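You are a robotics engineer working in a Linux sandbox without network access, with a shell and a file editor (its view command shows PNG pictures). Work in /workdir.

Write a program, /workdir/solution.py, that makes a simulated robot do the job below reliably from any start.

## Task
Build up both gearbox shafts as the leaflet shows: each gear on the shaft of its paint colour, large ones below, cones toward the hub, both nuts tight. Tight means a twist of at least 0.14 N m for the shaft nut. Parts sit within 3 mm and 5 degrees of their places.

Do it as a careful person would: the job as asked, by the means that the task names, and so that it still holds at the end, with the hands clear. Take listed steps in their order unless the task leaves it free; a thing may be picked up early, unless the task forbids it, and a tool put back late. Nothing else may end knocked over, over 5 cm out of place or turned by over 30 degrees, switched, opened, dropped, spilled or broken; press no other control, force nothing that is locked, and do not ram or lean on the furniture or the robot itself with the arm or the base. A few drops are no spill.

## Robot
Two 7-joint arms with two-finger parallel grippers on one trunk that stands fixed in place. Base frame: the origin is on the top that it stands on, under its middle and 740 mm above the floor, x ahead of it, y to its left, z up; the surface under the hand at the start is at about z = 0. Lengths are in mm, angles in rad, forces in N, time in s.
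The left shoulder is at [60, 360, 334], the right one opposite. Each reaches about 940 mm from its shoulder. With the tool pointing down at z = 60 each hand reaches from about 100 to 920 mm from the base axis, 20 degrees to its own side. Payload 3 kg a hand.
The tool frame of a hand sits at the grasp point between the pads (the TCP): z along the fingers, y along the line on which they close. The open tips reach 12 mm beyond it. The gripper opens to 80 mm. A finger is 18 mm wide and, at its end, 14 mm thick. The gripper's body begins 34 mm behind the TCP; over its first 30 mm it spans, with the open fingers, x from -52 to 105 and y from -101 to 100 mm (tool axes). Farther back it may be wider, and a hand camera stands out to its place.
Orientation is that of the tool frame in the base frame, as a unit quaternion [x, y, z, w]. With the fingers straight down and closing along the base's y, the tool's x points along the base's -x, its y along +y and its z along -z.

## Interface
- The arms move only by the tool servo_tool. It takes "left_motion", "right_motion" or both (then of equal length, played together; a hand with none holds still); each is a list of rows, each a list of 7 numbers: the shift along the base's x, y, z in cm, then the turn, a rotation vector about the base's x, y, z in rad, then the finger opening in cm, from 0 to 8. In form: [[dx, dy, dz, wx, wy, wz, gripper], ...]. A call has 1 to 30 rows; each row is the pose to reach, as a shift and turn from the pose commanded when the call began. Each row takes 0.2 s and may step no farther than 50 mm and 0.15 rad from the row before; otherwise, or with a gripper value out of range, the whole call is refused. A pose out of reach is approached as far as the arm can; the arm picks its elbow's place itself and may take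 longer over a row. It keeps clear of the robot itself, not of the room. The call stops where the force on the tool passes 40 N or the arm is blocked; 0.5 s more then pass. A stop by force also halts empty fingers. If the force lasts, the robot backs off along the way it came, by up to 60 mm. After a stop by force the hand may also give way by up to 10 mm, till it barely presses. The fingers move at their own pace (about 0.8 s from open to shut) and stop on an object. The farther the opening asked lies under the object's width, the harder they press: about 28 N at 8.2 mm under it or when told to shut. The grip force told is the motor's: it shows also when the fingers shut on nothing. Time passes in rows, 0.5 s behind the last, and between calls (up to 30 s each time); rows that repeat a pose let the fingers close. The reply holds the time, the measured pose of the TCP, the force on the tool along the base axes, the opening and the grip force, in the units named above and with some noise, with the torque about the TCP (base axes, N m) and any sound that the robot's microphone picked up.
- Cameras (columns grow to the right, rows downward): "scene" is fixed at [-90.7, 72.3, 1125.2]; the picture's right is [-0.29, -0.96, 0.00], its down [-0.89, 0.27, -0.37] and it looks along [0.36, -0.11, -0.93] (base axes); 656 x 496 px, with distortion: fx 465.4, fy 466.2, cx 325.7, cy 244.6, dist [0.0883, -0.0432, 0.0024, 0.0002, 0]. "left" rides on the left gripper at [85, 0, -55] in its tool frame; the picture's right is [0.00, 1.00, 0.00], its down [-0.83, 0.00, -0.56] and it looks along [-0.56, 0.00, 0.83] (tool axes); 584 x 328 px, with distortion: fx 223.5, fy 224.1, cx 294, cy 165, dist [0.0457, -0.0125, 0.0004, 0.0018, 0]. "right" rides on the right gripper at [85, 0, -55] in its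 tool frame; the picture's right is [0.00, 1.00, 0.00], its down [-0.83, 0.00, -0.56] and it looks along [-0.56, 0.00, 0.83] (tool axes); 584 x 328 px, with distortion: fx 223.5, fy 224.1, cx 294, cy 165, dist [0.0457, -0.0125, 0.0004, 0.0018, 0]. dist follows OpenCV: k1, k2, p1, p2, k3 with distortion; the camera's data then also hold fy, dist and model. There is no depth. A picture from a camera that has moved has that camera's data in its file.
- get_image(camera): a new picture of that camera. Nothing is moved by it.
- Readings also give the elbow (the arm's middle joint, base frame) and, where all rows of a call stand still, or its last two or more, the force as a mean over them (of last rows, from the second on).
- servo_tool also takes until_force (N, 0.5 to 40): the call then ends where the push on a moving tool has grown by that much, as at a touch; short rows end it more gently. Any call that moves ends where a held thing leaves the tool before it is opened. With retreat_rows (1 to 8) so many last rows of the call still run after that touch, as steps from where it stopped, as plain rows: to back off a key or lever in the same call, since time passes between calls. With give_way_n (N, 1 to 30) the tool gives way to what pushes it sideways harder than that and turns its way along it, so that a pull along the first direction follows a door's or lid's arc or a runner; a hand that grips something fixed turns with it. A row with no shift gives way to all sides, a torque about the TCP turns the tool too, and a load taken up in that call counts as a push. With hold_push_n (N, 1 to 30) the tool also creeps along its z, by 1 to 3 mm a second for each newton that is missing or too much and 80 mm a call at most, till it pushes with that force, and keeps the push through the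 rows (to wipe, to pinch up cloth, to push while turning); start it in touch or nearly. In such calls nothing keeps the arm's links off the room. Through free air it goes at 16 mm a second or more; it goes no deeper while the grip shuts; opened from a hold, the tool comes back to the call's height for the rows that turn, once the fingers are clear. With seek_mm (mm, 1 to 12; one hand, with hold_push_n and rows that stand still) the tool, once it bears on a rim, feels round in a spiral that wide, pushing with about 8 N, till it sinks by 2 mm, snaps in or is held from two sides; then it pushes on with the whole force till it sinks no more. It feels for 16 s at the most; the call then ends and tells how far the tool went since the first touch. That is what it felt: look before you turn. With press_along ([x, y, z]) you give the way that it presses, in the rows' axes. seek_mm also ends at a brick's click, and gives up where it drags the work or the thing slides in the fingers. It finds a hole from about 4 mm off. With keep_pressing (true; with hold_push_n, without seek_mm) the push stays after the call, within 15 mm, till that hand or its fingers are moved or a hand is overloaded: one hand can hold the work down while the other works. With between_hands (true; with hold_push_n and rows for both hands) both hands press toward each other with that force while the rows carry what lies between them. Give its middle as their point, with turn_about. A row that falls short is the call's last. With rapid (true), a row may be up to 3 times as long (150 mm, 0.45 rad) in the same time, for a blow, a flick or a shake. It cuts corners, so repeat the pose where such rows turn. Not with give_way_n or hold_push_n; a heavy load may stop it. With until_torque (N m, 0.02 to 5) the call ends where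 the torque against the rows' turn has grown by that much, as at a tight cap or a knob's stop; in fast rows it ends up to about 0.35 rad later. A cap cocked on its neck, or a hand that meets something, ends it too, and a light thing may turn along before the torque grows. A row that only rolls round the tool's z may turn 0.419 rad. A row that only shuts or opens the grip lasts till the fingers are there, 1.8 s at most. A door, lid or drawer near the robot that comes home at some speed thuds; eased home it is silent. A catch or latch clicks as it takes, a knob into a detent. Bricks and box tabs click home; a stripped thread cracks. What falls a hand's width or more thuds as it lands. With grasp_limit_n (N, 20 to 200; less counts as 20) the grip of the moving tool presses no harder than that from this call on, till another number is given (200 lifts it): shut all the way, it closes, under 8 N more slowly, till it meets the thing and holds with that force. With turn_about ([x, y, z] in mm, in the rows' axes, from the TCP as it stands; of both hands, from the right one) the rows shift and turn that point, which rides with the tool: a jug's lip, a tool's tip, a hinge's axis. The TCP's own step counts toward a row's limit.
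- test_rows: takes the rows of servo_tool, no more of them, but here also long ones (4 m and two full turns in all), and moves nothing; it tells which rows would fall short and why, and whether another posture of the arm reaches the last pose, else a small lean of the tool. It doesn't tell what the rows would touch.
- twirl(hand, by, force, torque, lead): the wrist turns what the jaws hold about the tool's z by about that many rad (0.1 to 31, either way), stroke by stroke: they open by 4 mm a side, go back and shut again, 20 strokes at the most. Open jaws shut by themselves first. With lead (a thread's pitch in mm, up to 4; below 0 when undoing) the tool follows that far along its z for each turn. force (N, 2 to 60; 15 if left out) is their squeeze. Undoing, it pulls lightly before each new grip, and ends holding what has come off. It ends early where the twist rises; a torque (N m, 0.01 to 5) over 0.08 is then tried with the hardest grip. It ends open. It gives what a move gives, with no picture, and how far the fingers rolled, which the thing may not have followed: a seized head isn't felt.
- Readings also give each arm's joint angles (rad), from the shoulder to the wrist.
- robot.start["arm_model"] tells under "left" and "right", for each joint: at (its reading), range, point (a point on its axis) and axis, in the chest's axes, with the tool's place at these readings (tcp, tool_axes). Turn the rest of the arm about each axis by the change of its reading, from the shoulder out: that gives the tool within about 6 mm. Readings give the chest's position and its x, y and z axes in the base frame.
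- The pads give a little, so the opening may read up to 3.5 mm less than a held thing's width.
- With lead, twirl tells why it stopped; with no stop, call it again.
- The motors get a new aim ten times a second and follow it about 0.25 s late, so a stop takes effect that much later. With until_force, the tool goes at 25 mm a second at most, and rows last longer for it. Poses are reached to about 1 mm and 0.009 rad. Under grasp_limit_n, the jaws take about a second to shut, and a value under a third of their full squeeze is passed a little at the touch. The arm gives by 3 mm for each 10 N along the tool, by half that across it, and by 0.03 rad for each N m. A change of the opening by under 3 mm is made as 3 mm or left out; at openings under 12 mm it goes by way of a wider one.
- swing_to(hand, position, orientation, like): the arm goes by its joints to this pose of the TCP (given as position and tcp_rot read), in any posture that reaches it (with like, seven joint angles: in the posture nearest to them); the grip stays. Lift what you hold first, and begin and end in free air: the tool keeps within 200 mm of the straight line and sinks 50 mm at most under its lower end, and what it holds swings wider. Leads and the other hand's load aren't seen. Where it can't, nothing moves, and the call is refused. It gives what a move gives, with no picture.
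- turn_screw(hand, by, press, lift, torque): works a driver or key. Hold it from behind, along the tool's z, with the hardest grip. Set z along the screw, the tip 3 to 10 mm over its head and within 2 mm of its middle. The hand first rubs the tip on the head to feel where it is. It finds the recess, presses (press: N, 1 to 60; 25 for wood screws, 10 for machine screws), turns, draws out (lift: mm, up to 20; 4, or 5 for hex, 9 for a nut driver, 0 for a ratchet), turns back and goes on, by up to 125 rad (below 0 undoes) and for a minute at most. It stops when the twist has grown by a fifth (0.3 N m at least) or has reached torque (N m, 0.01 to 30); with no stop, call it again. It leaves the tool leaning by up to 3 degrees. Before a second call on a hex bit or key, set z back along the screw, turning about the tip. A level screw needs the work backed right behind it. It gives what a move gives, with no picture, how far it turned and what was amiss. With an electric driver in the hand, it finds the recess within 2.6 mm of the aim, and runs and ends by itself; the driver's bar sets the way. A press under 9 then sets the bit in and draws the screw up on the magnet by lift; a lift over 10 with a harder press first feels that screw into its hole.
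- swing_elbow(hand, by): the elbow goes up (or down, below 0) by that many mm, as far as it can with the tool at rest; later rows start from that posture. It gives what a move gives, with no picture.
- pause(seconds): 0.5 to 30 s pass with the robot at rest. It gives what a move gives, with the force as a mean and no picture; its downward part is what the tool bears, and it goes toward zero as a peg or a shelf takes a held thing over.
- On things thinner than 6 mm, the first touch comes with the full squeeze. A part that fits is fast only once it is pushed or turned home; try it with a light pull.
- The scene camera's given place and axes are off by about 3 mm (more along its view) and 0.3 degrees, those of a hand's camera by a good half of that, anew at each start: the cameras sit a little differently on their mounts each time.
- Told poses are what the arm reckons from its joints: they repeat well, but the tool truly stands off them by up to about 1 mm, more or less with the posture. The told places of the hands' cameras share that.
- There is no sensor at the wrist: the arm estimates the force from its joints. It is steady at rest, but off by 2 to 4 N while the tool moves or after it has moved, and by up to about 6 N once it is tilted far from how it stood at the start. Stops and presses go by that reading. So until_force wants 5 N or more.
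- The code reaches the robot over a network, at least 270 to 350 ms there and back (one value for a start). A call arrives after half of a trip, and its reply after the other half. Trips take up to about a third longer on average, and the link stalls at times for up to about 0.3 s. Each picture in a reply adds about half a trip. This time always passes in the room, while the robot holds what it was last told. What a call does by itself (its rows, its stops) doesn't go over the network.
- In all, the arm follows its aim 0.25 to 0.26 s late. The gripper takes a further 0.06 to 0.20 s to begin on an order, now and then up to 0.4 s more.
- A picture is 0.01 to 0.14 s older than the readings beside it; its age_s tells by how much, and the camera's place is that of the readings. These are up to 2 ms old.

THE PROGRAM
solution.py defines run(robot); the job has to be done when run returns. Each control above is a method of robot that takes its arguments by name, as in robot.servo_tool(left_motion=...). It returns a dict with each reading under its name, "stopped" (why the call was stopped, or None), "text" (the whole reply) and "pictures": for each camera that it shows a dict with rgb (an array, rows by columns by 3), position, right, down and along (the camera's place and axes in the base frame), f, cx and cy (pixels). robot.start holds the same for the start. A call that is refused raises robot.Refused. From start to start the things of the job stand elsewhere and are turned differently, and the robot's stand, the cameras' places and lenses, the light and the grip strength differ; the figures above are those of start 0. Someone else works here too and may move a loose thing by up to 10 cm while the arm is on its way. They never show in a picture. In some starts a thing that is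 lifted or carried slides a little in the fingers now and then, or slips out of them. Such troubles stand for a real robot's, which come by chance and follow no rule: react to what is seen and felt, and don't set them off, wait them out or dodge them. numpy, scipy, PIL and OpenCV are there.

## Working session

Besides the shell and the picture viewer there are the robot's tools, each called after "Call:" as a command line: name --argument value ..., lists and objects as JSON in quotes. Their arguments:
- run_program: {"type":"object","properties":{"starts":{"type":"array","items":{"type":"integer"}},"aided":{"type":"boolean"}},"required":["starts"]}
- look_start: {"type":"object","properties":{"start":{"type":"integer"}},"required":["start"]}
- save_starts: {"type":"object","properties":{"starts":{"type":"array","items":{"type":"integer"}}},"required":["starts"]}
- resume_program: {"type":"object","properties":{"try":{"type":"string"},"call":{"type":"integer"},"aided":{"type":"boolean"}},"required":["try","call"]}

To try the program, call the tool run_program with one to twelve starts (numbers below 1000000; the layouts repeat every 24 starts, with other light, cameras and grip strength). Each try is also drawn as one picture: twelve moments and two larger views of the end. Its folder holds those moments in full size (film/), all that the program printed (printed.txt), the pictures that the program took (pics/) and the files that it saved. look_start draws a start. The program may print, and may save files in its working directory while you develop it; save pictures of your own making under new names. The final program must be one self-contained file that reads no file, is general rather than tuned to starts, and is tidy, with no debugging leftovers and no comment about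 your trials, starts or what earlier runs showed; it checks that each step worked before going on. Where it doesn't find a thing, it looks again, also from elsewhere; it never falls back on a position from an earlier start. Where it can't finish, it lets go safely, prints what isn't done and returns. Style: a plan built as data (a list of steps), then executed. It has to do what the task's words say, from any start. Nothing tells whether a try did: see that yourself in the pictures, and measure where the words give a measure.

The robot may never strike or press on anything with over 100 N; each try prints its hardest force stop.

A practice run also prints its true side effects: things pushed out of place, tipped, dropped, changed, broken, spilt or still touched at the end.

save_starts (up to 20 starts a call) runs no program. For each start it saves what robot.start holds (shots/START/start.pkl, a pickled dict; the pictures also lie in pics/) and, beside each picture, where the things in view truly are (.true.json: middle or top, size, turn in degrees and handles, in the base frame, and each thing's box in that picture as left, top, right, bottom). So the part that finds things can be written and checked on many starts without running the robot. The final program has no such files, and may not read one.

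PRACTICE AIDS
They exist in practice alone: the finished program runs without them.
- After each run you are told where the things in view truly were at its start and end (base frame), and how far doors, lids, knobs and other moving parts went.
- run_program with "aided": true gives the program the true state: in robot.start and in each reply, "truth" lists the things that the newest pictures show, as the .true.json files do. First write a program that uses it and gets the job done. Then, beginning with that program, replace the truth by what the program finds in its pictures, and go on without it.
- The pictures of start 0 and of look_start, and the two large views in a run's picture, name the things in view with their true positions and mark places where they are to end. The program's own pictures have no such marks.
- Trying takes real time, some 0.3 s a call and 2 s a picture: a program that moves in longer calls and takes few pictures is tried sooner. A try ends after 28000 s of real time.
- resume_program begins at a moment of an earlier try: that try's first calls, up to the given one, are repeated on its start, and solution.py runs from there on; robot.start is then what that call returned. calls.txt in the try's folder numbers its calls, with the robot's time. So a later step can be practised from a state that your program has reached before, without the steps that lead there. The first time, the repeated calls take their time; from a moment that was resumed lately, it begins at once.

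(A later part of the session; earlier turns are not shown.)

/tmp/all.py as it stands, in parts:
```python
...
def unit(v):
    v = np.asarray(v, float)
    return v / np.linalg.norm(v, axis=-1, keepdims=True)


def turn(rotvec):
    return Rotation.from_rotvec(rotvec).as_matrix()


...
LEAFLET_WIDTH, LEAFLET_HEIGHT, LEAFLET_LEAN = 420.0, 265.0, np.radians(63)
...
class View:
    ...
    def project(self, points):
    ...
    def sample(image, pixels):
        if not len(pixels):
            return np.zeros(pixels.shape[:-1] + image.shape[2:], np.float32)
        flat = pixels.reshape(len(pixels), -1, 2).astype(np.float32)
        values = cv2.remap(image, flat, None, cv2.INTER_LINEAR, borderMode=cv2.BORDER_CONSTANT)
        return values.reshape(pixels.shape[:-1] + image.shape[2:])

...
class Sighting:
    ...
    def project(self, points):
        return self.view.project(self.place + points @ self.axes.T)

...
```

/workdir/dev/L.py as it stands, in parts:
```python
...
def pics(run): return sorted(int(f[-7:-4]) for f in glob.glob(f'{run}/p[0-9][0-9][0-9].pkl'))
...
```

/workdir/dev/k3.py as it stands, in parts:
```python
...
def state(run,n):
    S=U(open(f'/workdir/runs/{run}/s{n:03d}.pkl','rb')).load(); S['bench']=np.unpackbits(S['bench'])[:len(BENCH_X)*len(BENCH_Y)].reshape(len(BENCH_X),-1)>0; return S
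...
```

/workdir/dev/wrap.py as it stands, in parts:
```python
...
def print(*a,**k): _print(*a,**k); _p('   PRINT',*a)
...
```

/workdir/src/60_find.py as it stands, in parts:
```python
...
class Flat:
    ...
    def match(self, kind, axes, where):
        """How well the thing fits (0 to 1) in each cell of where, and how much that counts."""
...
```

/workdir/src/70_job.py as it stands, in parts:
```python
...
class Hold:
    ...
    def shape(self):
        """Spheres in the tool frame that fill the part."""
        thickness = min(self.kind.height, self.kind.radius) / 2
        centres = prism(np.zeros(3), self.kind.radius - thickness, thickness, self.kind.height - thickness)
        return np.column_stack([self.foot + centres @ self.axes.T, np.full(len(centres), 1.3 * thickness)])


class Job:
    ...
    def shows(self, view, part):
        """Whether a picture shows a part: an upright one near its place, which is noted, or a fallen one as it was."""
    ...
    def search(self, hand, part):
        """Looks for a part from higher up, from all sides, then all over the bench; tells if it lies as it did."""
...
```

Call:
run_program --starts '[156,157,158,159,160,161]' --aided true

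```text
start 156: the program ran to its end; ended at 1028 s after 370 calls; force stops 0; side effects: none; picture: runs/056_start156/film.png
truly, at the start (base frame, mm): ball bearing middle [231.0, -92.0, 7.0], turned -168.0 degrees; large yellow marked gear middle [204.0, 53.0, 14.0], turned -104.0 degrees; brass synchro ring middle [335.0, 100.0, 4.0], turned 94.0 degrees; synchro hub middle [260.0, 354.0, 11.0], turned 166.0 degrees; brass synchro ring middle [368.0, 356.0, 4.0], turned 166.0 degrees; small yellow marked gear middle [515.0, -159.0, 14.0], turned -78.0 degrees; ball bearing middle [221.0, -255.0, 7.0], turned 166.0 degrees; large blue marked gear middle [560.0, -410.0, 14.0], turned 164.0 degrees; brass synchro ring middle [164.0, -515.0, 4.0], turned -133.0 degrees; synchro hub middle [405.0, -320.0, 11.0], turned -70.0 degrees; brass synchro ring middle [505.0, -285.0, 4.0], turned -34.0 degrees; small blue marked gear middle [450.0, 120.0, 14.0], turned -166.0 degrees; shaft nut middle [472.0, 190.0, 7.0], turned 31.0 degrees; shaft nut middle [509.0, -506.0, 7.0], turned -124.0 degrees; leaflet middle [693.0, -111.0, 133.0], turned -93.0 degrees
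truly, at the end (base frame, mm): large yellow marked gear middle [360.0, -20.0, 68.0], turned -176.0 degrees; synchro hub middle [360.0, -160.0, 88.0], turned 106.0 degrees; small yellow marked gear middle [360.0, -20.0, 109.0], turned 16.0 degrees; ball bearing middle [360.0, -160.0, 47.0], turned -151.0 degrees; large blue marked gear middle [360.0, -160.0, 68.0], turned 151.0 degrees; brass synchro ring middle [360.0, -160.0, 99.0], turned -10.0 degrees; synchro hub middle [360.0, -19.0, 88.0], turned -67.0 degrees; brass synchro ring middle [360.0, -19.0, 99.0], turned -16.0 degrees; small blue marked gear middle [360.0, -160.0, 109.0], turned -151.0 degrees; shaft nut middle [360.0, -20.0, 130.0], turned 38.0 degrees; shaft nut middle [360.0, -160.0, 130.0], turned -115.0 degrees; camshaft bearing cap middle [280.0, 875.0, 9.0], turned -90.0 degrees; camshaft bearing cap middle [280.0, 935.0, 9.0], turned -90.0 degrees; camshaft middle [420.0, 849.0, 36.0], turned -90.0 degrees
Both shafts are built up and both nuts are tight.

start 157: the program ran to its end; ended at 1067 s after 381 calls; force stops 0; side effects: none; picture: runs/056_start157/film.png
truly, at the start (base frame, mm): ball bearing middle [223.0, 125.0, 7.0], turned 15.0 degrees; large yellow marked gear middle [343.0, 118.0, 14.0], turned 83.0 degrees; brass synchro ring middle [177.0, 8.0, 4.0], turned 105.0 degrees; synchro hub middle [260.0, -57.0, 11.0], turned 73.0 degrees; brass synchro ring middle [302.0, 248.0, 4.0], turned -31.0 degrees; small yellow marked gear middle [152.0, -127.0, 14.0], turned -147.0 degrees; ball bearing middle [274.0, -578.0, 7.0], turned 144.0 degrees; large blue marked gear middle [510.0, 23.0, 14.0], turned -153.0 degrees; brass synchro ring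 middle [460.0, -375.0, 4.0], turned 103.0 degrees; synchro hub middle [206.0, -233.0, 11.0], turned 0.0 degrees; brass synchro ring middle [447.0, -477.0, 4.0], turned 9.0 degrees; small blue marked gear middle [498.0, 173.0, 14.0], turned -60.0 degrees; shaft nut middle [225.0, 243.0, 7.0], turned 31.0 degrees; shaft nut middle [395.0, -349.0, 7.0], turned 16.0 degrees; leaflet middle [694.0, -81.0, 133.0], turned -88.0 degrees
truly, at the end (base frame, mm): large yellow marked gear middle [360.0, -20.0, 68.0], turned 122.0 degrees; brass synchro ring middle [360.0, -20.0, 99.0], turned 19.0 degrees; synchro hub middle [360.0, -20.0, 88.0], turned 6.0 degrees; brass synchro ring middle [360.0, -160.0, 99.0], turned -61.0 degrees; small yellow marked gear middle [360.0, -20.0, 109.0], turned -3.0 degrees; large blue marked gear middle [360.0, -160.0, 68.0], turned 178.0 degrees; synchro hub middle [360.0, -160.0, 88.0], turned 45.0 degrees; small blue marked gear middle [360.0, -160.0, 109.0], turned -45.0 degrees; shaft nut middle [360.0, -160.0, 130.0], turned 2.0 degrees; shaft nut middle [360.0, -20.0, 130.0], turned 19.0 degrees; camshaft bearing cap middle [280.0, 875.0, 9.0], turned -90.0 degrees; camshaft bearing cap middle [280.0, 935.0, 9.0], turned -90.0 degrees; camshaft middle [420.0, 849.0, 36.0], turned -90.0 degrees
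Both shafts are built up and both nuts are tight.

start 158: the program ran to its end; ended at 1055 s after 385 calls; force stops 0; side effects: none; picture: runs/056_start158/film.png
truly, at the start (base frame, mm): ball bearing middle [215.0, 60.0, 7.0], turned -122.0 degrees; large yellow marked gear middle [247.0, 489.0, 14.0], turned 36.0 degrees; brass synchro ring middle [281.0, 307.0, 4.0], turned -93.0 degrees; synchro hub middle [363.0, 432.0, 11.0], turned 35.0 degrees; brass synchro ring middle [189.0, 297.0, 4.0], turned -93.0 degrees; small yellow marked gear middle [409.0, -195.0, 14.0], turned -78.0 degrees; ball bearing middle [275.0, -126.0, 7.0], turned 54.0 degrees; large blue marked gear middle [522.0, 85.0, 14.0], turned -169.0 degrees; brass synchro ring middle [256.0, -37.0, 4.0], turned 21.0 degrees; synchro hub middle [244.0, -263.0, 11.0], turned 126.0 degrees; brass synchro ring middle [408.0, -304.0, 4.0], turned 85.0 degrees; small blue marked gear middle [541.0, 296.0, 14.0], turned 37.0 degrees; shaft nut middle [398.0, -89.0, 7.0], turned 47.0 degrees; shaft nut middle [441.0, 183.0, 7.0], turned -73.0 degrees; leaflet middle [698.0, 92.0, 133.0], turned -90.0 degrees
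truly, at the end (base frame, mm): large yellow marked gear middle [360.0, 180.0, 68.0], turned -25.0 degrees; brass synchro ring middle [361.0, 180.0, 99.0], turned -150.0 degrees; synchro hub middle [360.0, 180.0, 88.0], turned -11.0 degrees; brass synchro ring middle [359.0, 39.0, 99.0], turned -142.0 degrees; small yellow marked gear middle [360.0, 180.0, 109.0], turned -92.0 degrees; ball bearing middle [360.0, 40.0, 47.0], turned 112.0 degrees; large blue marked gear middle [360.0, 40.0, 68.0], turned 175.0 degrees; synchro hub middle [360.0, 40.0, 88.0], turned 164.0 degrees; small blue marked gear middle [360.0, 40.0, 109.0], turned 35.0 degrees; shaft nut middle [360.0, 180.0, 130.0], turned 32.0 degrees; shaft nut middle [360.0, 40.0, 130.0], turned -9.0 degrees
Both shafts are built up and both nuts are tight.

start 159: the program ran to its end; ended at 1021 s after 372 calls; force stops 1, the hardest at 40 N; side effects: none; picture: runs/056_start159/film.png
truly, at the start (base frame, mm): ball bearing middle [305.0, -284.0, 7.0], turned -14.0 degrees; large yellow marked gear middle [555.0, 197.0, 14.0], turned -154.0 degrees; brass synchro ring middle [507.0, -44.0, 4.0], turned 91.0 degrees; synchro hub middle [198.0, 30.0, 11.0], turned -180.0 degrees; brass synchro ring middle [153.0, 130.0, 4.0], turned -36.0 degrees; small yellow marked gear middle [485.0, -262.0, 14.0], turned 65.0 degrees; ball bearing middle [394.0, -321.0, 7.0], turned 175.0 degrees; large blue marked gear middle [453.0, -152.0, 14.0], turned 160.0 degrees; brass synchro ring middle [205.0, -528.0, 4.0], turned -94.0 degrees; synchro hub middle [161.0, -258.0, 11.0], turned 30.0 degrees; brass synchro ring middle [314.0, -440.0, 4.0], turned -21.0 degrees; small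 blue marked gear middle [315.0, 368.0, 14.0], turned -39.0 degrees; shaft nut middle [325.0, 185.0, 7.0], turned 21.0 degrees; shaft nut middle [485.0, -404.0, 7.0], turned 168.0 degrees; leaflet middle [668.0, -117.0, 133.0], turned -93.0 degrees
truly, at the end (base frame, mm): large yellow marked gear middle [360.0, -20.0, 68.0], turned -147.0 degrees; brass synchro ring middle [360.0, -159.0, 99.0], turned 95.0 degrees; synchro hub middle [360.0, -20.0, 88.0], turned 107.0 degrees; small yellow marked gear middle [360.0, -20.0, 109.0], turned 104.0 degrees; large blue marked gear middle [360.0, -160.0, 68.0], turned 25.0 degrees; brass synchro ring middle [360.0, -20.0, 99.0], turned -1.0 degrees; synchro hub middle [360.0, -160.0, 88.0], turned -29.0 degrees; small blue marked gear middle [360.0, -160.0, 109.0], turned -99.0 degrees; shaft nut middle [360.0, -160.0, 130.0], turned -57.0 degrees; shaft nut middle [360.0, -20.0, 130.0], turned 174.0 degrees; camshaft bearing cap middle [280.0, 875.0, 9.0], turned -90.0 degrees; camshaft bearing cap middle [280.0, 935.0, 9.0], turned -90.0 degrees; camshaft middle [420.0, 849.0, 36.0], turned -90.0 degrees
Both shafts are built up and both nuts are tight.

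start 160: the program ran to its end; ended at 1094 s after 395 calls; force stops 0; side effects: none; picture: runs/056_start160/film.png
truly, at the start (base frame, mm): ball bearing middle [281.0, 312.0, 7.0], turned -95.0 degrees; large yellow marked gear middle [537.0, 445.0, 14.0], turned 77.0 degrees; brass synchro ring middle [185.0, 65.0, 4.0], turned -159.0 degrees; synchro hub middle [366.0, 383.0, 11.0], turned -7.0 degrees; brass synchro ring middle [333.0, 465.0, 4.0], turned -144.0 degrees; small yellow marked gear middle [500.0, -211.0, 14.0], turned 155.0 degrees; ball bearing middle [486.0, -80.0, 7.0], turned 113.0 degrees; large blue marked gear middle [295.0, -96.0, 14.0], turned -39.0 degrees; brass synchro ring middle [184.0, -23.0, 4.0], turned -41.0 degrees; synchro hub middle [350.0, -295.0, 11.0], turned 126.0 degrees; brass synchro ring middle [102.0, -63.0, 4.0], turned -23.0 degrees; small blue marked gear middle [540.0, 124.0, 14.0], turned -71.0 degrees; shaft nut middle [485.0, 293.0, 7.0], turned 53.0 degrees; shaft nut middle [525.0, 21.0, 7.0], turned 166.0 degrees; leaflet middle [694.0, 105.0, 133.0], turned -88.0 degrees
truly, at the end (base frame, mm): ball bearing middle [360.0, 40.0, 47.0], turned 49.0 degrees; large yellow marked gear middle [360.0, 180.0, 68.0], turned 92.0 degrees; synchro hub middle [360.0, 40.0, 88.0], turned -35.0 degrees; brass synchro ring middle [360.0, 180.0, 99.0], turned 171.0 degrees; small yellow marked gear middle [360.0, 180.0, 109.0], turned 158.0 degrees; large blue marked gear middle [360.0, 41.0, 68.0], turned 16.0 degrees; synchro hub middle [360.0, 180.0, 88.0], turned 172.0 degrees; brass synchro ring middle [360.0, 40.0, 99.0], turned 18.0 degrees; small blue marked gear middle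 [360.0, 40.0, 109.0], turned -103.0 degrees; shaft nut middle [360.0, 180.0, 130.0], turned 41.0 degrees; shaft nut middle [360.0, 40.0, 130.0], turned -158.0 degrees; camshaft bearing cap middle [280.0, 1075.0, 9.0], turned -90.0 degrees
Trying again: the synchro ring has slipped out of the fingers.
Both shafts are built up and both nuts are tight.

start 161: the program ran to its end; ended at 1021 s after 368 calls; force stops 0; side effects: none; picture: runs/056_start161/film.png
truly, at the start (base frame, mm): ball bearing middle [248.0, -261.0, 7.0], turned -36.0 degrees; large yellow marked gear middle [385.0, 71.0, 14.0], turned 93.0 degrees; brass synchro ring middle [358.0, 228.0, 4.0], turned 161.0 degrees; synchro hub middle [255.0, 44.0, 11.0], turned -9.0 degrees; brass synchro ring middle [211.0, 157.0, 4.0], turned -116.0 degrees; small yellow marked gear middle [485.0, -155.0, 14.0], turned 15.0 degrees; ball bearing middle [494.0, -258.0, 7.0], turned -140.0 degrees; large blue marked gear middle [592.0, -418.0, 14.0], turned -79.0 degrees; brass synchro ring middle [255.0, -521.0, 4.0], turned 57.0 degrees; synchro hub middle [469.0, -454.0, 11.0], turned -56.0 degrees; brass synchro ring middle [202.0, -348.0, 4.0], turned 179.0 degrees; small blue marked gear middle [484.0, -29.0, 14.0], turned -120.0 degrees; shaft nut middle [504.0, 135.0, 7.0], turned -129.0 degrees; shaft nut middle [341.0, -454.0, 7.0], turned -33.0 degrees; leaflet middle [679.0, -85.0, 133.0], turned -86.0 degrees
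truly, at the end (base frame, mm): ball bearing middle [360.0, -210.0, 47.0], turned 20.0 degrees; large yellow marked gear middle [360.0, -70.0, 68.0], turned 128.0 degrees; synchro hub middle [361.0, -210.0, 88.0], turned 19.0 degrees; small yellow marked gear middle [360.0, -70.0, 109.0], turned -105.0 degrees; large blue marked gear middle [360.0, -210.0, 68.0], turned -96.0 degrees; brass synchro ring middle [360.0, -70.0, 99.0], turned 161.0 degrees; synchro hub middle [360.0, -70.0, 88.0], turned -43.0 degrees; brass synchro ring middle [360.0, -210.0, 99.0], turned 175.0 degrees; small blue marked gear middle [360.0, -210.0, 109.0], turned -48.0 degrees; shaft nut middle [360.0, -70.0, 130.0], turned -146.0 degrees; shaft nut middle [360.0, -210.0, 130.0], turned -5.0 degrees; camshaft bearing cap middle [280.0, 825.0, 9.0], turned -90.0 degrees; camshaft bearing cap middle [280.0, 885.0, 9.0], turned -90.0 degrees; camshaft middle [420.0, 799.0, 36.0], turned -90.0 degrees; cylinder head middle [350.0, 1070.0, 72.0], turned -90.0 degrees
Both shafts are built up and both nuts are tight.
```

```bash
cd /workdir; grep -h "twirl" runs/056_start15[6-9]/log.txt | cut -c1-260; grep -n -B4 -A3 "40 N\|passed" runs/056_start159/log.txt | cut -c1-200 | head -30; grep -c "" runs/056_start15*/log.txt; tail -4 runs/056_start156/log.txt | cut -c1-160
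```

```text
    317  701.0 twirl l [360.7 -20.7 143.2] [-1.2  0.3  0.5] 37.7 [-0.04, 0.05, -0.03] 19.024   
    324  772.1 twirl l [360.4 -20.5 142. ] [-1.2  1.4  1.3] 37.7 [-0.11, 0.03, -0.18] 16.406   
    331  805.4 twirl l [360.5 -20.3 138.8] [-2.9  0.7  1.1] 37.7 [-0.28, -0.31, -0.18] 1.937 the twist at the wrist rose to the torque asked for  
    354  910.8 twirl r [ 359.6 -160.2  142.6] [ 1.  -0.5  0.6] 37.7 [0.12, 0.11, -0.09] 17.628   
    361  980.1 twirl r [ 359.5 -160.   138.2] [ 0.9 -0.6 -0.5] 37.7 [0.13, 0.12, -0.08] 15.708   
    368 1023.7 twirl r [ 359.5 -160.1  139.1] [ 1.3 -0.3 -0.4] 37.7 [0.09, 0.06, 0.09] 4.084 the twist at the wrist rose to the torque asked for  
    323  712.5 twirl r [360.2 -19.9 144.5] [-0.1  2.7  0.5] 37.6 [-0.2, -0.08, 0.09] 17.279   
    330  783.2 twirl r [360.6 -19.9 140.1] [ 1.9 -0.8  1.1] 37.6 [0.28, 0.23, 0.18] 15.708   
    337  828.1 twirl r [360.3 -20.1 138.1] [-0.4  0.6  0.3] 37.6 [0.11, -0.05, 0.16] 4.538 the twist at the wrist rose to the torque asked for  
    344  850.8 twirl r [360.4 -19.9 139.1] [-0.5 -0.1  0.1] 37.6 [0.05, 0.02, -0.03] 0.0 the twist at the wrist rose to the torque asked for  
    365  947.5 twirl r [ 360.5 -160.2  142.6] [ 0.3 -0.8  1.3] 37.6 [-0.05, -0.16, -0.04] 17.628   
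    372 1018.1 twirl r [ 360.4 -160.4  140. ] [-0.7  1.8  0.5] 37.6 [-0.13, -0.07, 0.02] 15.708   
    379 1062.6 twirl r [ 360.6 -160.2  138.1] [1.  0.4 0. ] 37.6 [0.06, -0.02, 0.14] 4.171 the twist at the wrist rose to the torque asked for  
    330  719.0 twirl r [360.6 180.6 143.9] [ 0.6 -1.   0.3] 37.6 [0.07, 0.08, 0.01] 17.977   
    337  790.4 twirl r [361.  180.1 140.5] [ 1.7 -1.7 -1.3] 37.6 [0.34, 0.15, -0.02] 15.708   
    344  834.5 twirl r [361.  179.7 139.8] [ 0.5 -0.5 -2.2] 37.6 [0.12, -0.05, 0.0] 3.648 the twist at the wrist rose to the torque asked for  
    369  944.3 twirl l [359.8  39.6 144.7] [ 0.3  1.5 -0.7] 37.6 [-0.22, -0.07, 0.09] 19.024   
    376 1015.2 twirl l [359.9  39.3 139.7] [-0.7  1.8 -1.7] 37.6 [-0.18, -0.07, -0.01] 15.708   
    383 1050.1 twirl l [359.2  39.1 139.4] [-0.6  1.3 -0.8] 37.6 [0.02, -0.25, 0.06] 2.356 the twist at the wrist rose to the torque asked for  
    322  697.1 twirl r [360.  -19.6 144.4] [ 0.2 -2.3 -1.4] 41.8 [0.23, 0.18, 0.01] 17.279   
    329  766.6 twirl r [360.2 -19.9 139.9] [-0.7 -1.5  0.7] 37.7 [0.17, -0.26, -0.04] 15.708   
    336  811.0 twirl r [359.9 -20.3 138.6] [-0.7 -0.3 -1. ] 37.7 [-0.02, -0.08, 0.16] 4.992 the twist at the wrist rose to the torque asked for  
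    356  902.7 twirl r [ 360.  -159.4  142.8] [-0.2 -2.5 -0.2] 37.7 [0.15, 0.19, 0.1] 17.628   
    363  972.8 twirl r [ 360.3 -159.3  139.9] [-0.8 -2.3  0.7] 37.7 [0.29, -0.19, 0.08] 15.708   
    370 1016.8 twirl r [ 360.1 -159.5  138.3] [-0.1 -1.4  1.3] 37.7 [0.09, 0.11, -0.09] 4.084 the twist at the wrist rose to the torque asked for  
203-   loc small yellow gear 0.89 [ 485.96 -262.08    0.  ] [('rked gear', [485.0, -262.0, 14.0], 0, [0.0, 27.0])]
204-   loc synchro ring 0.81 [507.68 -43.03   0.  ] [('chro ring', [507.0, -44.0, 4.0], 0, [0.0, 8.0])]
205-   loc large blue gear 0.92 [ 453.45 -151.74    0.  ] [('rked gear', [453.0, -152.0, 14.0], 0, [0.0, 27.0])]
206-    144  307.5 servo_ r [ 453.3 -152.2   29. ] [-0.1 -2.1 -0.6] 62.5   
207:    145  309.4 servo_ r [ 453.6 -152.    26.6] [-0.8 -1.3  0.1] 62.5 stopped in row 4 (right hand): the force on the tool passed its limit at 40 N (the readings are from after the stop)  
208-    146  311.3 servo_ r [ 453.7 -152.1   26.5] [ 0.1 -2.  -0.5] 45.5   
209-    147  312.7 servo_ r [ 449.4 -149.8   81.2] [ 0.  -1.9 -5.3] 45.5   
210-    148  315.3 swing_ r [ 406.1 -124.3  199.9] [ 0.9 -2.8 -5.8] 45.5   
runs/056_start156/log.txt:542
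runs/056_start157/log.txt:552
runs/056_start158/log.txt:548
runs/056_start159/log.txt:536
    368 1023.7 twirl r [ 359.5 -160.1  139.1] [ 1.3 -0.3 -0.4] 37.7 [0.09, 0.06, 0.09] 4.084 the twist at the wrist rose to the torque asked for  
    369 1025.0 servo_ r [ 359.  -160.6  167.8] [ 0.1 -0.6  0.3] 40.8   
   PRINT Both shafts are built up and both nuts are tight.
    370 1027.5 swing_ r [ 283.1 -158.8  350.1] [0.6 0.  0.1] 40.8   
```

View /workdir/runs/056_start160/film.png

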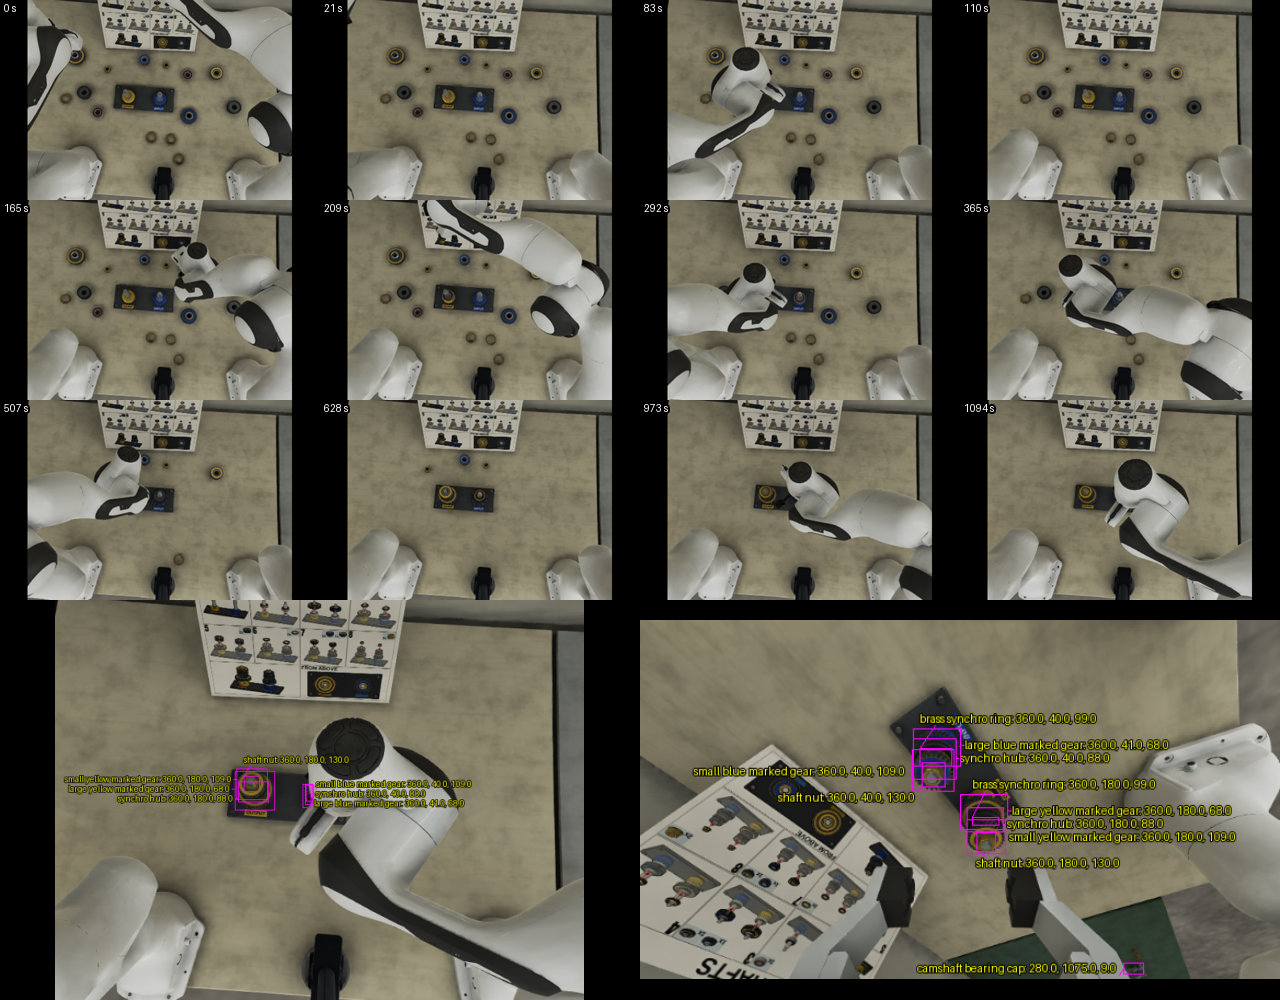

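```bash
cd /workdir; cat > dev/k11.py <<'E'
import glob,re,sys
for f in sorted(glob.glob(f'/workdir/runs/{sys.argv[1]}/log.txt')):
    L=open(f).read().split('\n'); step=''
    for i,l in enumerate(L):
        if l.startswith('##'): step=l[3:42]
        m=re.search(r'limit at (\d+) N',l)
        if m and 'TROUBLE' not in l and 'PRINT' not in l:
            prev=[x for x in L[max(0,i-12):i] if re.match(r'\s+\d+\s+[\d.]+ (servo|swing|twirl)',x)][-1]
            print(f[14:-8],step,m[1],'N |',' '.join(prev.split('stopped')[0].split()[2:]),'->',' '.join(l.split('stopped')[0].split()))
E
python dev/k11.py '04[6-9]*'; python dev/k11.py '05*'
```

```text
047_start136 put a large blue gear on the blue shaft 40 N | swing_ l [294.3 -96.6 81.3] [-1.8 -0.4 -1.1] 62.2 -> 135 289.5 servo_ l [294.5 -95.6 26.3] [-3.5 0.2 -1.7] 62.2
049_start141 seat that synchro ring call 166 30 40 N | servo_ r [365.1 -14.3 95.1] [ 0.8 -4.1 17.8] 29.4 -> 176 368.8 servo_ r [367.3 -12.8 94.7] [ 1.1 -3.3 -2.3] 28.9
049_start145 put a synchro hub on the yellow shaft c 40 N | servo_ l [298.9 271. 23.1] [ 1.1 0.3 -2.4] 76.2 -> 192 375.8 servo_ l [299. 271. 23.1] [ 2. 0.1 -2.7] 59.9
051_start155 recover large yellow gear call 402 40 N | servo_ r [ 391.5 -145.1 39.3] [-1.9 1.5 0.2] 80.1 -> 418 922.2 servo_ r [ 380. -165.4 39.5] [-1.1 2.7 -0.7] 80.1
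056_start159 put a large blue gear on the blue shaft 40 N | servo_ r [ 453.3 -152.2 29. ] [-0.1 -2.1 -0.6] 62.5 -> 145 309.4 servo_ r [ 453.6 -152. 26.6] [-0.8 -1.3 0.1] 62.5
```

```bash
cd /workdir/dev; cat > k9.py <<'E'
from k3 import *
run='/workdir/runs/056_start160'
S=state('056_start160',sorted(int(f[-7:-4]) for f in glob.glob(run+'/s[0-9]*.pkl'))[3]); L=S['room'].leaflet
u,v=np.meshgrid(np.linspace(215,-215,1200),np.linspace(300,0,840))
P=np.stack([v*np.cos(LEAFLET_LEAN),u,v*np.sin(LEAFLET_LEAN)],-1)@turn([0,0,L[2]]).T+[*L[:2],0]
acc=np.zeros(P.shape,np.float32); best=np.zeros(P.shape[:2])
for n in pics(run)[:45]:
    w=PV(run,n); px=w.project(P); ok=w.shows(px)&(((P-w.centre)@w.axes)[...,2]>30)
    d=P-w.centre; nrm=turn([0,0,L[2]])@[-np.sin(LEAFLET_LEAN),0,np.cos(LEAFLET_LEAN)]
    q=ok*np.abs(unit(d)@nrm)/np.linalg.norm(d,axis=-1)**2/np.maximum((unit(d)@w.axes)[...,2],0.1)**2
    m=q>best; acc[m]=w.sample(w.rgb,px)[m]; best=np.maximum(best,q)
cv2.imwrite('o.png',acc[:,:,::-1].astype(np.uint8))
E
python k9.py
```

```text
(no output)
```

View /workdir/dev/o.png

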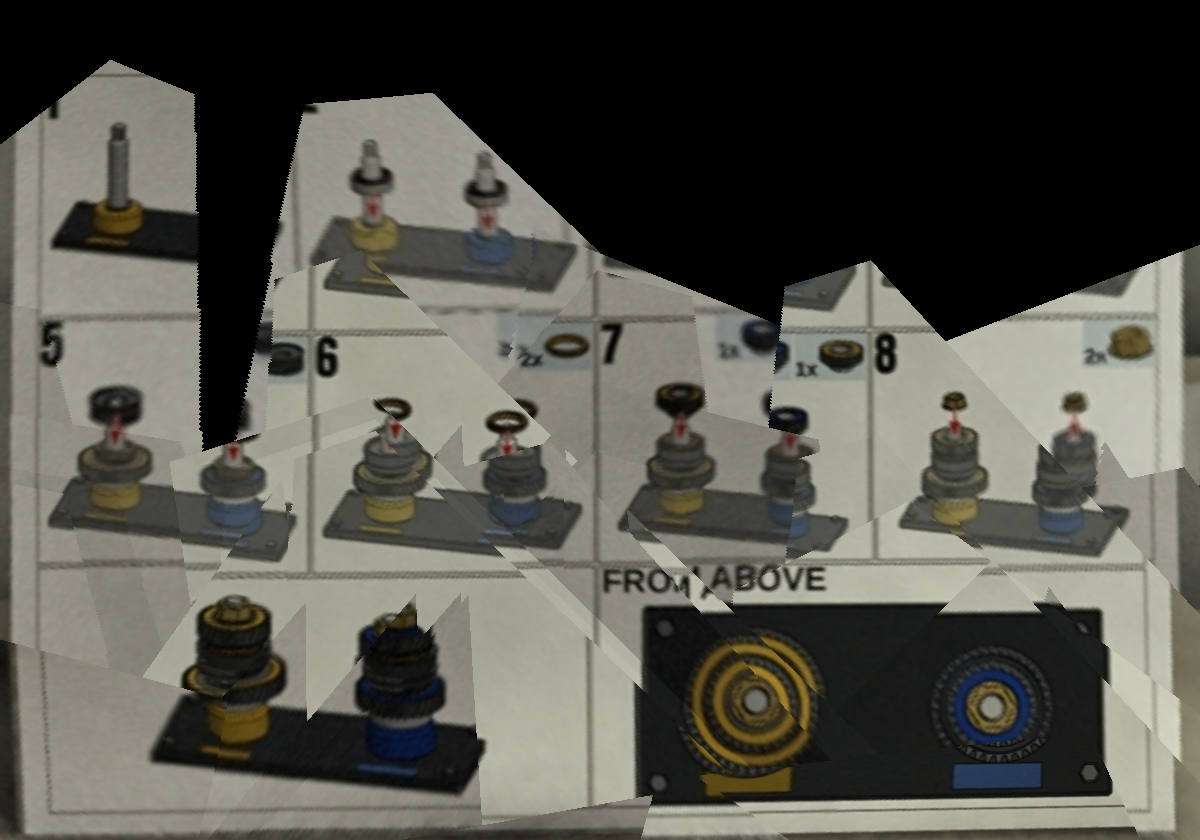

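Call:
run_program --starts '[162,163,164,165,166,167]' --aided true

```text
start 162: the program ran to its end; ended at 1108 s after 407 calls; force stops 0; side effects: none; picture: runs/057_start162/film.png
truly, at the start (base frame, mm): ball bearing middle [525.0, -22.0, 7.0], turned -177.0 degrees; large yellow marked gear middle [504.0, -141.0, 14.0], turned 58.0 degrees; brass synchro ring middle [185.0, 79.0, 4.0], turned 42.0 degrees; synchro hub middle [364.0, 181.0, 11.0], turned -96.0 degrees; small yellow marked gear middle [222.0, -294.0, 14.0], turned -149.0 degrees; ball bearing middle [244.0, -20.0, 7.0], turned 106.0 degrees; large blue marked gear middle [458.0, -434.0, 14.0], turned -38.0 degrees; brass synchro ring middle [330.0, -337.0, 4.0], turned -113.0 degrees; synchro hub middle [385.0, -248.0, 11.0], turned -21.0 degrees; brass synchro ring middle [223.0, -151.0, 4.0], turned -110.0 degrees; small blue marked gear middle [497.0, 231.0, 14.0], turned 33.0 degrees; shaft nut middle [333.0, 356.0, 7.0], turned -148.0 degrees; shaft nut middle [547.0, -283.0, 7.0], turned -12.0 degrees; leaflet middle [694.0, -63.0, 133.0], turned -93.0 degrees
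truly, at the end (base frame, mm): ball bearing middle [360.0, -110.0, 47.0], turned 134.0 degrees; large yellow marked gear middle [360.0, 30.0, 68.0], turned 66.0 degrees; synchro hub middle [360.0, 30.0, 88.0], turned -53.0 degrees; brass synchro ring middle [361.0, -110.0, 99.0], turned -17.0 degrees; small yellow marked gear middle [360.0, 30.0, 109.0], turned -112.0 degrees; large blue marked gear middle [360.0, -110.0, 68.0], turned -29.0 degrees; brass synchro ring middle [360.0, 31.0, 99.0], turned -60.0 degrees; synchro hub middle [360.0, -110.0, 88.0], turned -41.0 degrees; small blue marked gear middle [360.0, -110.0, 109.0], turned 36.0 degrees; shaft nut middle [360.0, -110.0, 130.0], turned 152.0 degrees; shaft nut middle [360.0, 30.0, 130.0], turned -4.0 degrees
Trying again: the synchro ring has slipped out of the fingers.
Both shafts are built up and both nuts are tight.

start 163: the program ran to its end; ended at 1196 s after 407 calls; force stops 0; side effects: none; picture: runs/057_start163/film.png
truly, at the start (base frame, mm): ball bearing middle [132.0, 168.0, 7.0], turned 147.0 degrees; large yellow marked gear middle [335.0, 600.0, 14.0], turned -158.0 degrees; brass synchro ring middle [167.0, 278.0, 4.0], turned -117.0 degrees; small yellow marked gear middle [258.0, -73.0, 14.0], turned -149.0 degrees; ball bearing middle [407.0, 60.0, 7.0], turned 114.0 degrees; large blue marked gear middle [408.0, -33.0, 14.0], turned -16.0 degrees; brass synchro ring middle [119.0, -134.0, 4.0], turned -1.0 degrees; synchro hub middle [156.0, -31.0, 11.0], turned -23.0 degrees; brass synchro ring middle [349.0, -137.0, 4.0], turned -84.0 degrees; small blue marked gear middle [256.0, 438.0, 14.0], turned 32.0 degrees; shaft nut middle [415.0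, 185.0, 7.0], turned -149.0 degrees; shaft nut middle [420.0, 323.0, 7.0], turned 175.0 degrees; leaflet middle [585.0, 160.0, 133.0], turned -92.0 degrees
truly, at the end (base frame, mm): large yellow marked gear middle [310.0, 230.0, 68.0], turned 130.0 degrees; brass synchro ring middle [310.0, 230.0, 99.0], turned 26.0 degrees; synchro hub middle [310.0, 90.0, 88.0], turned 115.0 degrees; brass synchro ring middle [310.0, 90.0, 99.0], turned 159.0 degrees; small yellow marked gear middle [310.0, 230.0, 109.0], turned 173.0 degrees; large blue marked gear middle [310.0, 90.0, 68.0], turned 30.0 degrees; synchro hub middle [310.0, 230.0, 88.0], turned -151.0 degrees; small blue marked gear middle [310.0, 90.0, 109.0], turned -31.0 degrees; shaft nut middle [310.0, 90.0, 130.0], turned 134.0 degrees; shaft nut middle [310.0, 230.0, 130.0], turned -118.0 degrees; leaflet middle [585.0, 160.0, 133.0], turned -92.0 degrees
Both shafts are built up and both nuts are tight.

start 164: the program ran to its end; ended at 1048 s after 375 calls; force stops 0; side effects: none; picture: runs/057_start164/film.png
truly, at the start (base frame, mm): ball bearing middle [216.0, 179.0, 7.0], turned 140.0 degrees; large yellow marked gear middle [484.0, 344.0, 14.0], turned -5.0 degrees; brass synchro ring middle [180.0, 355.0, 4.0], turned 106.0 degrees; synchro hub middle [480.0, 227.0, 11.0], turned 155.0 degrees; brass synchro ring middle [381.0, 349.0, 4.0], turned 107.0 degrees; small yellow marked gear middle [549.0, -171.0, 14.0], turned -32.0 degrees; ball bearing middle [396.0, -139.0, 7.0], turned 26.0 degrees; large blue marked gear middle [475.0, -334.0, 14.0], turned 167.0 degrees; brass synchro ring middle [223.0, -4.0, 4.0], turned 151.0 degrees; synchro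 hub middle [318.0, -297.0, 11.0], turned -100.0 degrees; brass synchro ring middle [299.0, -87.0, 4.0], turned -145.0 degrees; small blue marked gear middle [338.0, 536.0, 14.0], turned -97.0 degrees; shaft nut middle [443.0, 20.0, 7.0], turned 157.0 degrees; shaft nut middle [476.0, 117.0, 7.0], turned -113.0 degrees; leaflet middle [684.0, 194.0, 133.0], turned -84.0 degrees
truly, at the end (base frame, mm): ball bearing middle [360.0, 40.0, 47.0], turned 74.0 degrees; large yellow marked gear middle [360.0, 180.0, 68.0], turned 16.0 degrees; brass synchro ring middle [360.0, 40.0, 99.0], turned 57.0 degrees; synchro hub middle [360.0, 180.0, 88.0], turned -101.0 degrees; brass synchro ring middle [360.0, 180.0, 99.0], turned 61.0 degrees; small yellow marked gear middle [360.0, 180.0, 109.0], turned -31.0 degrees; large blue marked gear middle [360.0, 40.0, 68.0], turned 177.0 degrees; synchro hub middle [360.0, 40.0, 88.0], turned -62.0 degrees; small blue marked gear middle [360.0, 40.0, 109.0], turned -174.0 degrees; shaft nut middle [360.0, 40.0, 130.0], turned -59.0 degrees; shaft nut middle [360.0, 180.0, 130.0], turned 58.0 degrees
Both shafts are built up and both nuts are tight.

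start 165: the program ran to its end; ended at 1088 s after 392 calls; force stops 0; side effects: none; picture: runs/057_start165/film.png
truly, at the start (base frame, mm): large yellow marked gear middle [496.0, -69.0, 14.0], turned 16.0 degrees; brass synchro ring middle [405.0, 105.0, 4.0], turned -7.0 degrees; synchro hub middle [404.0, 192.0, 11.0], turned -82.0 degrees; small yellow marked gear middle [468.0, -254.0, 14.0], turned -36.0 degrees; ball bearing middle [601.0, -332.0, 7.0], turned -98.0 degrees; brass synchro ring middle [493.0, -394.0, 4.0], turned 159.0 degrees; synchro hub middle [233.0, -261.0, 11.0], turned -145.0 degrees; brass synchro ring middle [182.0, -420.0, 4.0], turned -49.0 degrees; small blue marked gear middle [282.0, -45.0, 14.0], turned 168.0 degrees; shaft nut middle [290.0, 98.0, 7.0], turned -160.0 degrees; shaft nut middle [333.0, -400.0, 7.0], turned 17.0 degrees; leaflet middle [683.0, -24.0, 133.0], turned -87.0 degrees
truly, at the end (base frame, mm): ball bearing middle [360.0, -160.0, 47.0], turned 68.0 degrees; large yellow marked gear middle [360.0, -20.0, 68.0], turned -69.0 degrees; synchro hub middle [360.0, -20.0, 88.0], turned -58.0 degrees; brass synchro ring middle [360.0, -20.0, 99.0], turned 114.0 degrees; small yellow marked gear middle [360.0, -20.0, 109.0], turned -77.0 degrees; large blue marked gear middle [360.0, -160.0, 68.0], turned 111.0 degrees; synchro hub middle [360.0, -160.0, 88.0], turned -100.0 degrees; brass synchro ring middle [360.0, -160.0, 99.0], turned -16.0 degrees; small blue marked gear middle [360.0, -160.0, 109.0], turned -151.0 degrees; shaft nut middle [360.0, -20.0, 130.0], turned -125.0 degrees; shaft nut middle [360.0, -160.0, 130.0], turned 64.0 degrees; camshaft bearing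 cap middle [280.0, 875.0, 9.0], turned -90.0 degrees; camshaft bearing cap middle [280.0, 935.0, 9.0], turned -90.0 degrees; camshaft middle [420.0, 849.0, 36.0], turned -90.0 degrees
Trying again: the small blue gear is askew in the fingers.
Both shafts are built up and both nuts are tight.

start 166: the program ran to its end; ended at 1054 s after 384 calls; force stops 0; side effects: none; picture: runs/057_start166/film.png
truly, at the start (base frame, mm): ball bearing middle [153.0, -119.0, 7.0], turned -103.0 degrees; large yellow marked gear middle [498.0, 135.0, 14.0], turned -179.0 degrees; brass synchro ring middle [461.0, 234.0, 4.0], turned 165.0 degrees; synchro hub middle [389.0, 138.0, 11.0], turned -159.0 degrees; small yellow marked gear middle [213.0, -405.0, 14.0], turned -10.0 degrees; ball bearing middle [166.0, -543.0, 7.0], turned 49.0 degrees; large blue marked gear middle [184.0, -220.0, 14.0], turned 112.0 degrees; brass synchro ring middle [373.0, -343.0, 4.0], turned -101.0 degrees; synchro hub middle [422.0, -538.0, 11.0], turned 66.0 degrees; brass synchro ring middle [250.0, -600.0, 4.0], turned -58.0 degrees; small blue marked gear middle [423.0, -41.0, 14.0], turned -179.0 degrees; shaft nut middle [441.0, 39.0, 7.0], turned -93.0 degrees; shaft nut middle [466.0, -404.0, 7.0], turned -151.0 degrees; leaflet middle [584.0, -147.0, 133.0], turned -93.0 degrees
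truly, at the end (base frame, mm): ball bearing middle [310.0, -70.0, 47.0], turned -105.0 degrees; large yellow marked gear middle [310.0, -70.0, 68.0], turned -164.0 degrees; synchro hub middle [310.0, -70.0, 88.0], turned -143.0 degrees; brass synchro ring middle [309.0, -210.0, 99.0], turned 56.0 degrees; small yellow marked gear middle [310.0, -70.0, 109.0], turned 54.0 degrees; ball bearing middle [310.0, -210.0, 47.0], turned 138.0 degrees; large blue marked gear middle [310.0, -210.0, 68.0], turned -166.0 degrees; brass synchro ring middle [310.0, -70.0, 99.0], turned -36.0 degrees; synchro hub middle [310.0, -210.0, 88.0], turned 127.0 degrees; small blue marked gear middle [310.0, -210.0, 109.0], turned -110.0 degrees; shaft nut middle [310.0, -70.0, 130.0], turned -151.0 degrees; shaft nut middle [310.0, -210.0, 130.0], turned -45.0 degrees; leaflet middle [584.0, -147.0, 133.0], turned -93.0 degrees
Both shafts are built up and both nuts are tight.

start 167: the program ran to its end; ended at 1045 s after 376 calls; force stops 0; side effects: none; picture: runs/057_start167/film.png
truly, at the start (base frame, mm): ball bearing middle [272.0, 210.0, 7.0], turned -169.0 degrees; large yellow marked gear middle [385.0, 183.0, 14.0], turned -81.0 degrees; brass synchro ring middle [383.0, 337.0, 4.0], turned 96.0 degrees; synchro hub middle [192.0, 19.0, 11.0], turned 11.0 degrees; brass synchro ring middle [211.0, 340.0, 4.0], turned 57.0 degrees; small yellow marked gear middle [542.0, -378.0, 14.0], turned -98.0 degrees; ball bearing middle [195.0, -242.0, 7.0], turned 101.0 degrees; large blue marked gear middle [485.0, -200.0, 14.0], turned 99.0 degrees; brass synchro ring middle [267.0, -217.0, 4.0], turned 93.0 degrees; synchro hub middle [154.0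, -143.0, 11.0], turned -8.0 degrees; brass synchro ring middle [362.0, -267.0, 4.0], turned 162.0 degrees; small blue marked gear middle [498.0, -15.0, 14.0], turned 58.0 degrees; shaft nut middle [492.0, 271.0, 7.0], turned -139.0 degrees; shaft nut middle [464.0, -368.0, 7.0], turned -30.0 degrees; leaflet middle [692.0, 24.0, 133.0], turned -93.0 degrees
truly, at the end (base frame, mm): large yellow marked gear middle [360.0, 30.0, 68.0], turned -54.0 degrees; brass synchro ring middle [360.0, -110.0, 99.0], turned -1.0 degrees; small yellow marked gear middle [360.0, 30.0, 109.0], turned -91.0 degrees; large blue marked gear middle [360.0, -110.0, 68.0], turned 64.0 degrees; synchro hub middle [360.0, -110.0, 88.0], turned 53.0 degrees; small blue marked gear middle [360.0, -110.0, 109.0], turned 151.0 degrees; shaft nut middle [360.0, -110.0, 130.0], turned -148.0 degrees; shaft nut middle [360.0, 30.0, 130.0], turned -39.0 degrees
Both shafts are built up and both nuts are tight.
```

```bash
cd /workdir; ls runs | tail -7 | tr '\n' ' '; echo; grep -B9 -A14 "TROUBLE" runs/057_start165/log.txt | grep -v " pic \[" | cut -c1-190; echo ---163; grep "^##" runs/057_start163/log.txt | awk '{n=$(NF-1); if(prev!="" && n-p>14) print prev, n-p; prev=$0; p=n}'; echo ---167; grep -A8 "^## seat that synchro" runs/057_start167/log.txt | grep "fit " | cut -c1-200
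```

```text
056_start161 057_start162 057_start163 057_start164 057_start165 057_start166 057_start167 
    289  600.0 servo_ l [272.2 -49.3  82.2] [ 0.7  0.7 -3.2] 53.5   
    290  602.6 swing_ l [ 233.5 -158.   145.3] [ 1.7 -0.2 -2.8] 53.5   
    291  605.7 swing_ l [ 413.5 -239.2  200.3] [-0.2 -0.1 -2.4] 53.5   
    292  608.9 swing_ l [525.1 -55.1 199.7] [ 0.8 -2.6 -2.7] 53.5   
    293  610.8 swing_ l [ 359.3 -162.4  187.2] [ 3.   0.4 -2.3] 53.5   
   way 17 left 46 yaw -135 tilt 27 [ 0.8   0.33  0.17  2.07  0.63  0.75 -1.87] 
   fit small blue gear [-0.06 -0.47 -0.03  0.    0.01] 0.42 [ 360.29 -161.25  158.36] [('rked gear', [361.0, -161.0, 172.0], 1, [158.0, 186.0]), ('chro ring', [360.0, -160.0, 99.0], 0, [95.0
   fit small blue gear [-0.3  -0.22  1.21  0.    0.13] 0.41 [ 362.31 -159.58  159.74] [('rked gear', [361.0, -161.0, 172.0], 1, [158.0, 186.0]), ('chro ring', [360.0, -160.0, 99.0], 0, [95.0
   TROUBLE the small blue gear is askew in the fingers
   PRINT Trying again: the small blue gear is askew in the fingers.
    295  614.8 swing_ l [ 458.7 -180.1  200.3] [ 0.1 -0.2 -2.6] 53.5   
    296  617.2 swing_ l [536.3 -10.3 199.7] [-0.4 -3.2 -2.5] 53.5   
    297  620.1 swing_ l [524.3 329.7  79.8] [ 1.4 -0.7 -1.3] 53.5   
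   way 15 left 31 yaw 71 tilt 27 [ 1.18  0.5  -0.95  2.55 -0.18  0.27  1.71] 
    298  621.5 servo_ l [524.1 329.   37.6] [ 1.5  0.9 -1.2] 53.5   
    299  623.3 servo_ l [523.8 329.6  28.9] [ 1.9  0.4 -0.1] 53.5   
    300  624.6 servo_ l [524.9 328.9  29.1] [1.5 0.4 1.2] 69.7   
    301  626.1 servo_ l [524.3 329.4  89.2] [ 0.4 -0.7 -0.2] 69.7   
    302  629.6 swing_ l [634.4 292.6 160.9] [ 0.7 -1.4  0.2] 69.7   
    303  632.0 swing_ l [523.8 328.4  80.5] [ 2.2 -0.7  0.3] 69.7   
   way 159 left 79 yaw -45 tilt 0 [ 0.07  0.26 -0.    2.52  0.    0.35 -0.72] 
   found 1 [('blue gear', 524, 328)]
---163
## survey the bench call 0 0 24
## measure the shafts with the left hand call 24 20 20
## measure the shafts with the right hand call 44 22 23
## put a bearing on the yellow shaft call 67 23 15
## put a bearing on the blue shaft call 92 26 15
## put a large yellow gear on the yellow shaft call 117 29 16
## put a large blue gear on the blue shaft call 138 31 15
## put a synchro ring on the blue shaft call 171 35 15
## put a synchro hub on the yellow shaft call 189 38 17
## put a synchro hub on the blue shaft call 208 40 15
## put a synchro ring on the blue shaft call 246 44 37
## put a small blue gear on the blue shaft call 301 53 16
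## put a shaft nut on the yellow shaft call 321 55 18
## tighten that shaft nut call 339 58 28
## put a shaft nut on the blue shaft call 367 58 17
---167
   fit synchro ring [-0.21  0.65 72.2  -0.03 -0.02] 0.76 [360.09  30.37  72.29] [('chro ring', [360.0, 31.0, 77.0], 0, [73.0, 81.0]), ('rked gear', [360.0, 30.0, 68.0], 0, [54.0, 81.0])]
   fit synchro ring [ 0.11  0.41 72.38 -0.03  0.01] 0.74 [ 360.39 -109.84   72.47] [('chro ring', [360.0, -110.0, 77.0], 1, [73.0, 82.0]), ('rked gear', [360.0, -110.0, 68.0], 1, [54.0, 82.0])]
   fit synchro hub [-0.01 -0.42 76.19 -0.03  0.  ] 0.76 [360.19  29.54  76.3 ] [('nchro hub', [360.0, 30.0, 88.0], 0, [77.0, 99.0]), ('chro ring', [360.0, 31.0, 77.0], 0, [73.0, 81.0])]
   fit synchro hub [-0.6   0.86 77.8   0.01 -0.01] 0.79 [ 359.69 -109.39   77.88] [('nchro hub', [360.0, -110.0, 88.0], 0, [77.0, 100.0]), ('chro ring', [360.0, -111.0, 77.0], 0, [73.0, 81.0])]
   fit synchro ring [-0.19  0.41 96.19  0.01 -0.  ] 0.87 [360.12  30.13  96.28] [('chro ring', [361.0, 29.0, 99.0], 0, [95.0, 103.0]), ('nchro hub', [360.0, 30.0, 88.0], 0, [77.0, 99.0])]
   fit synchro ring [-0.97  0.09 95.71 -0.   -0.  ] 0.89 [ 359.32 -110.16   95.79] [('chro ring', [359.0, -110.0, 99.0], 0, [95.0, 104.0]), ('nchro hub', [360.0, -110.0, 88.0], 0, [77.0, 100.0])]
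```

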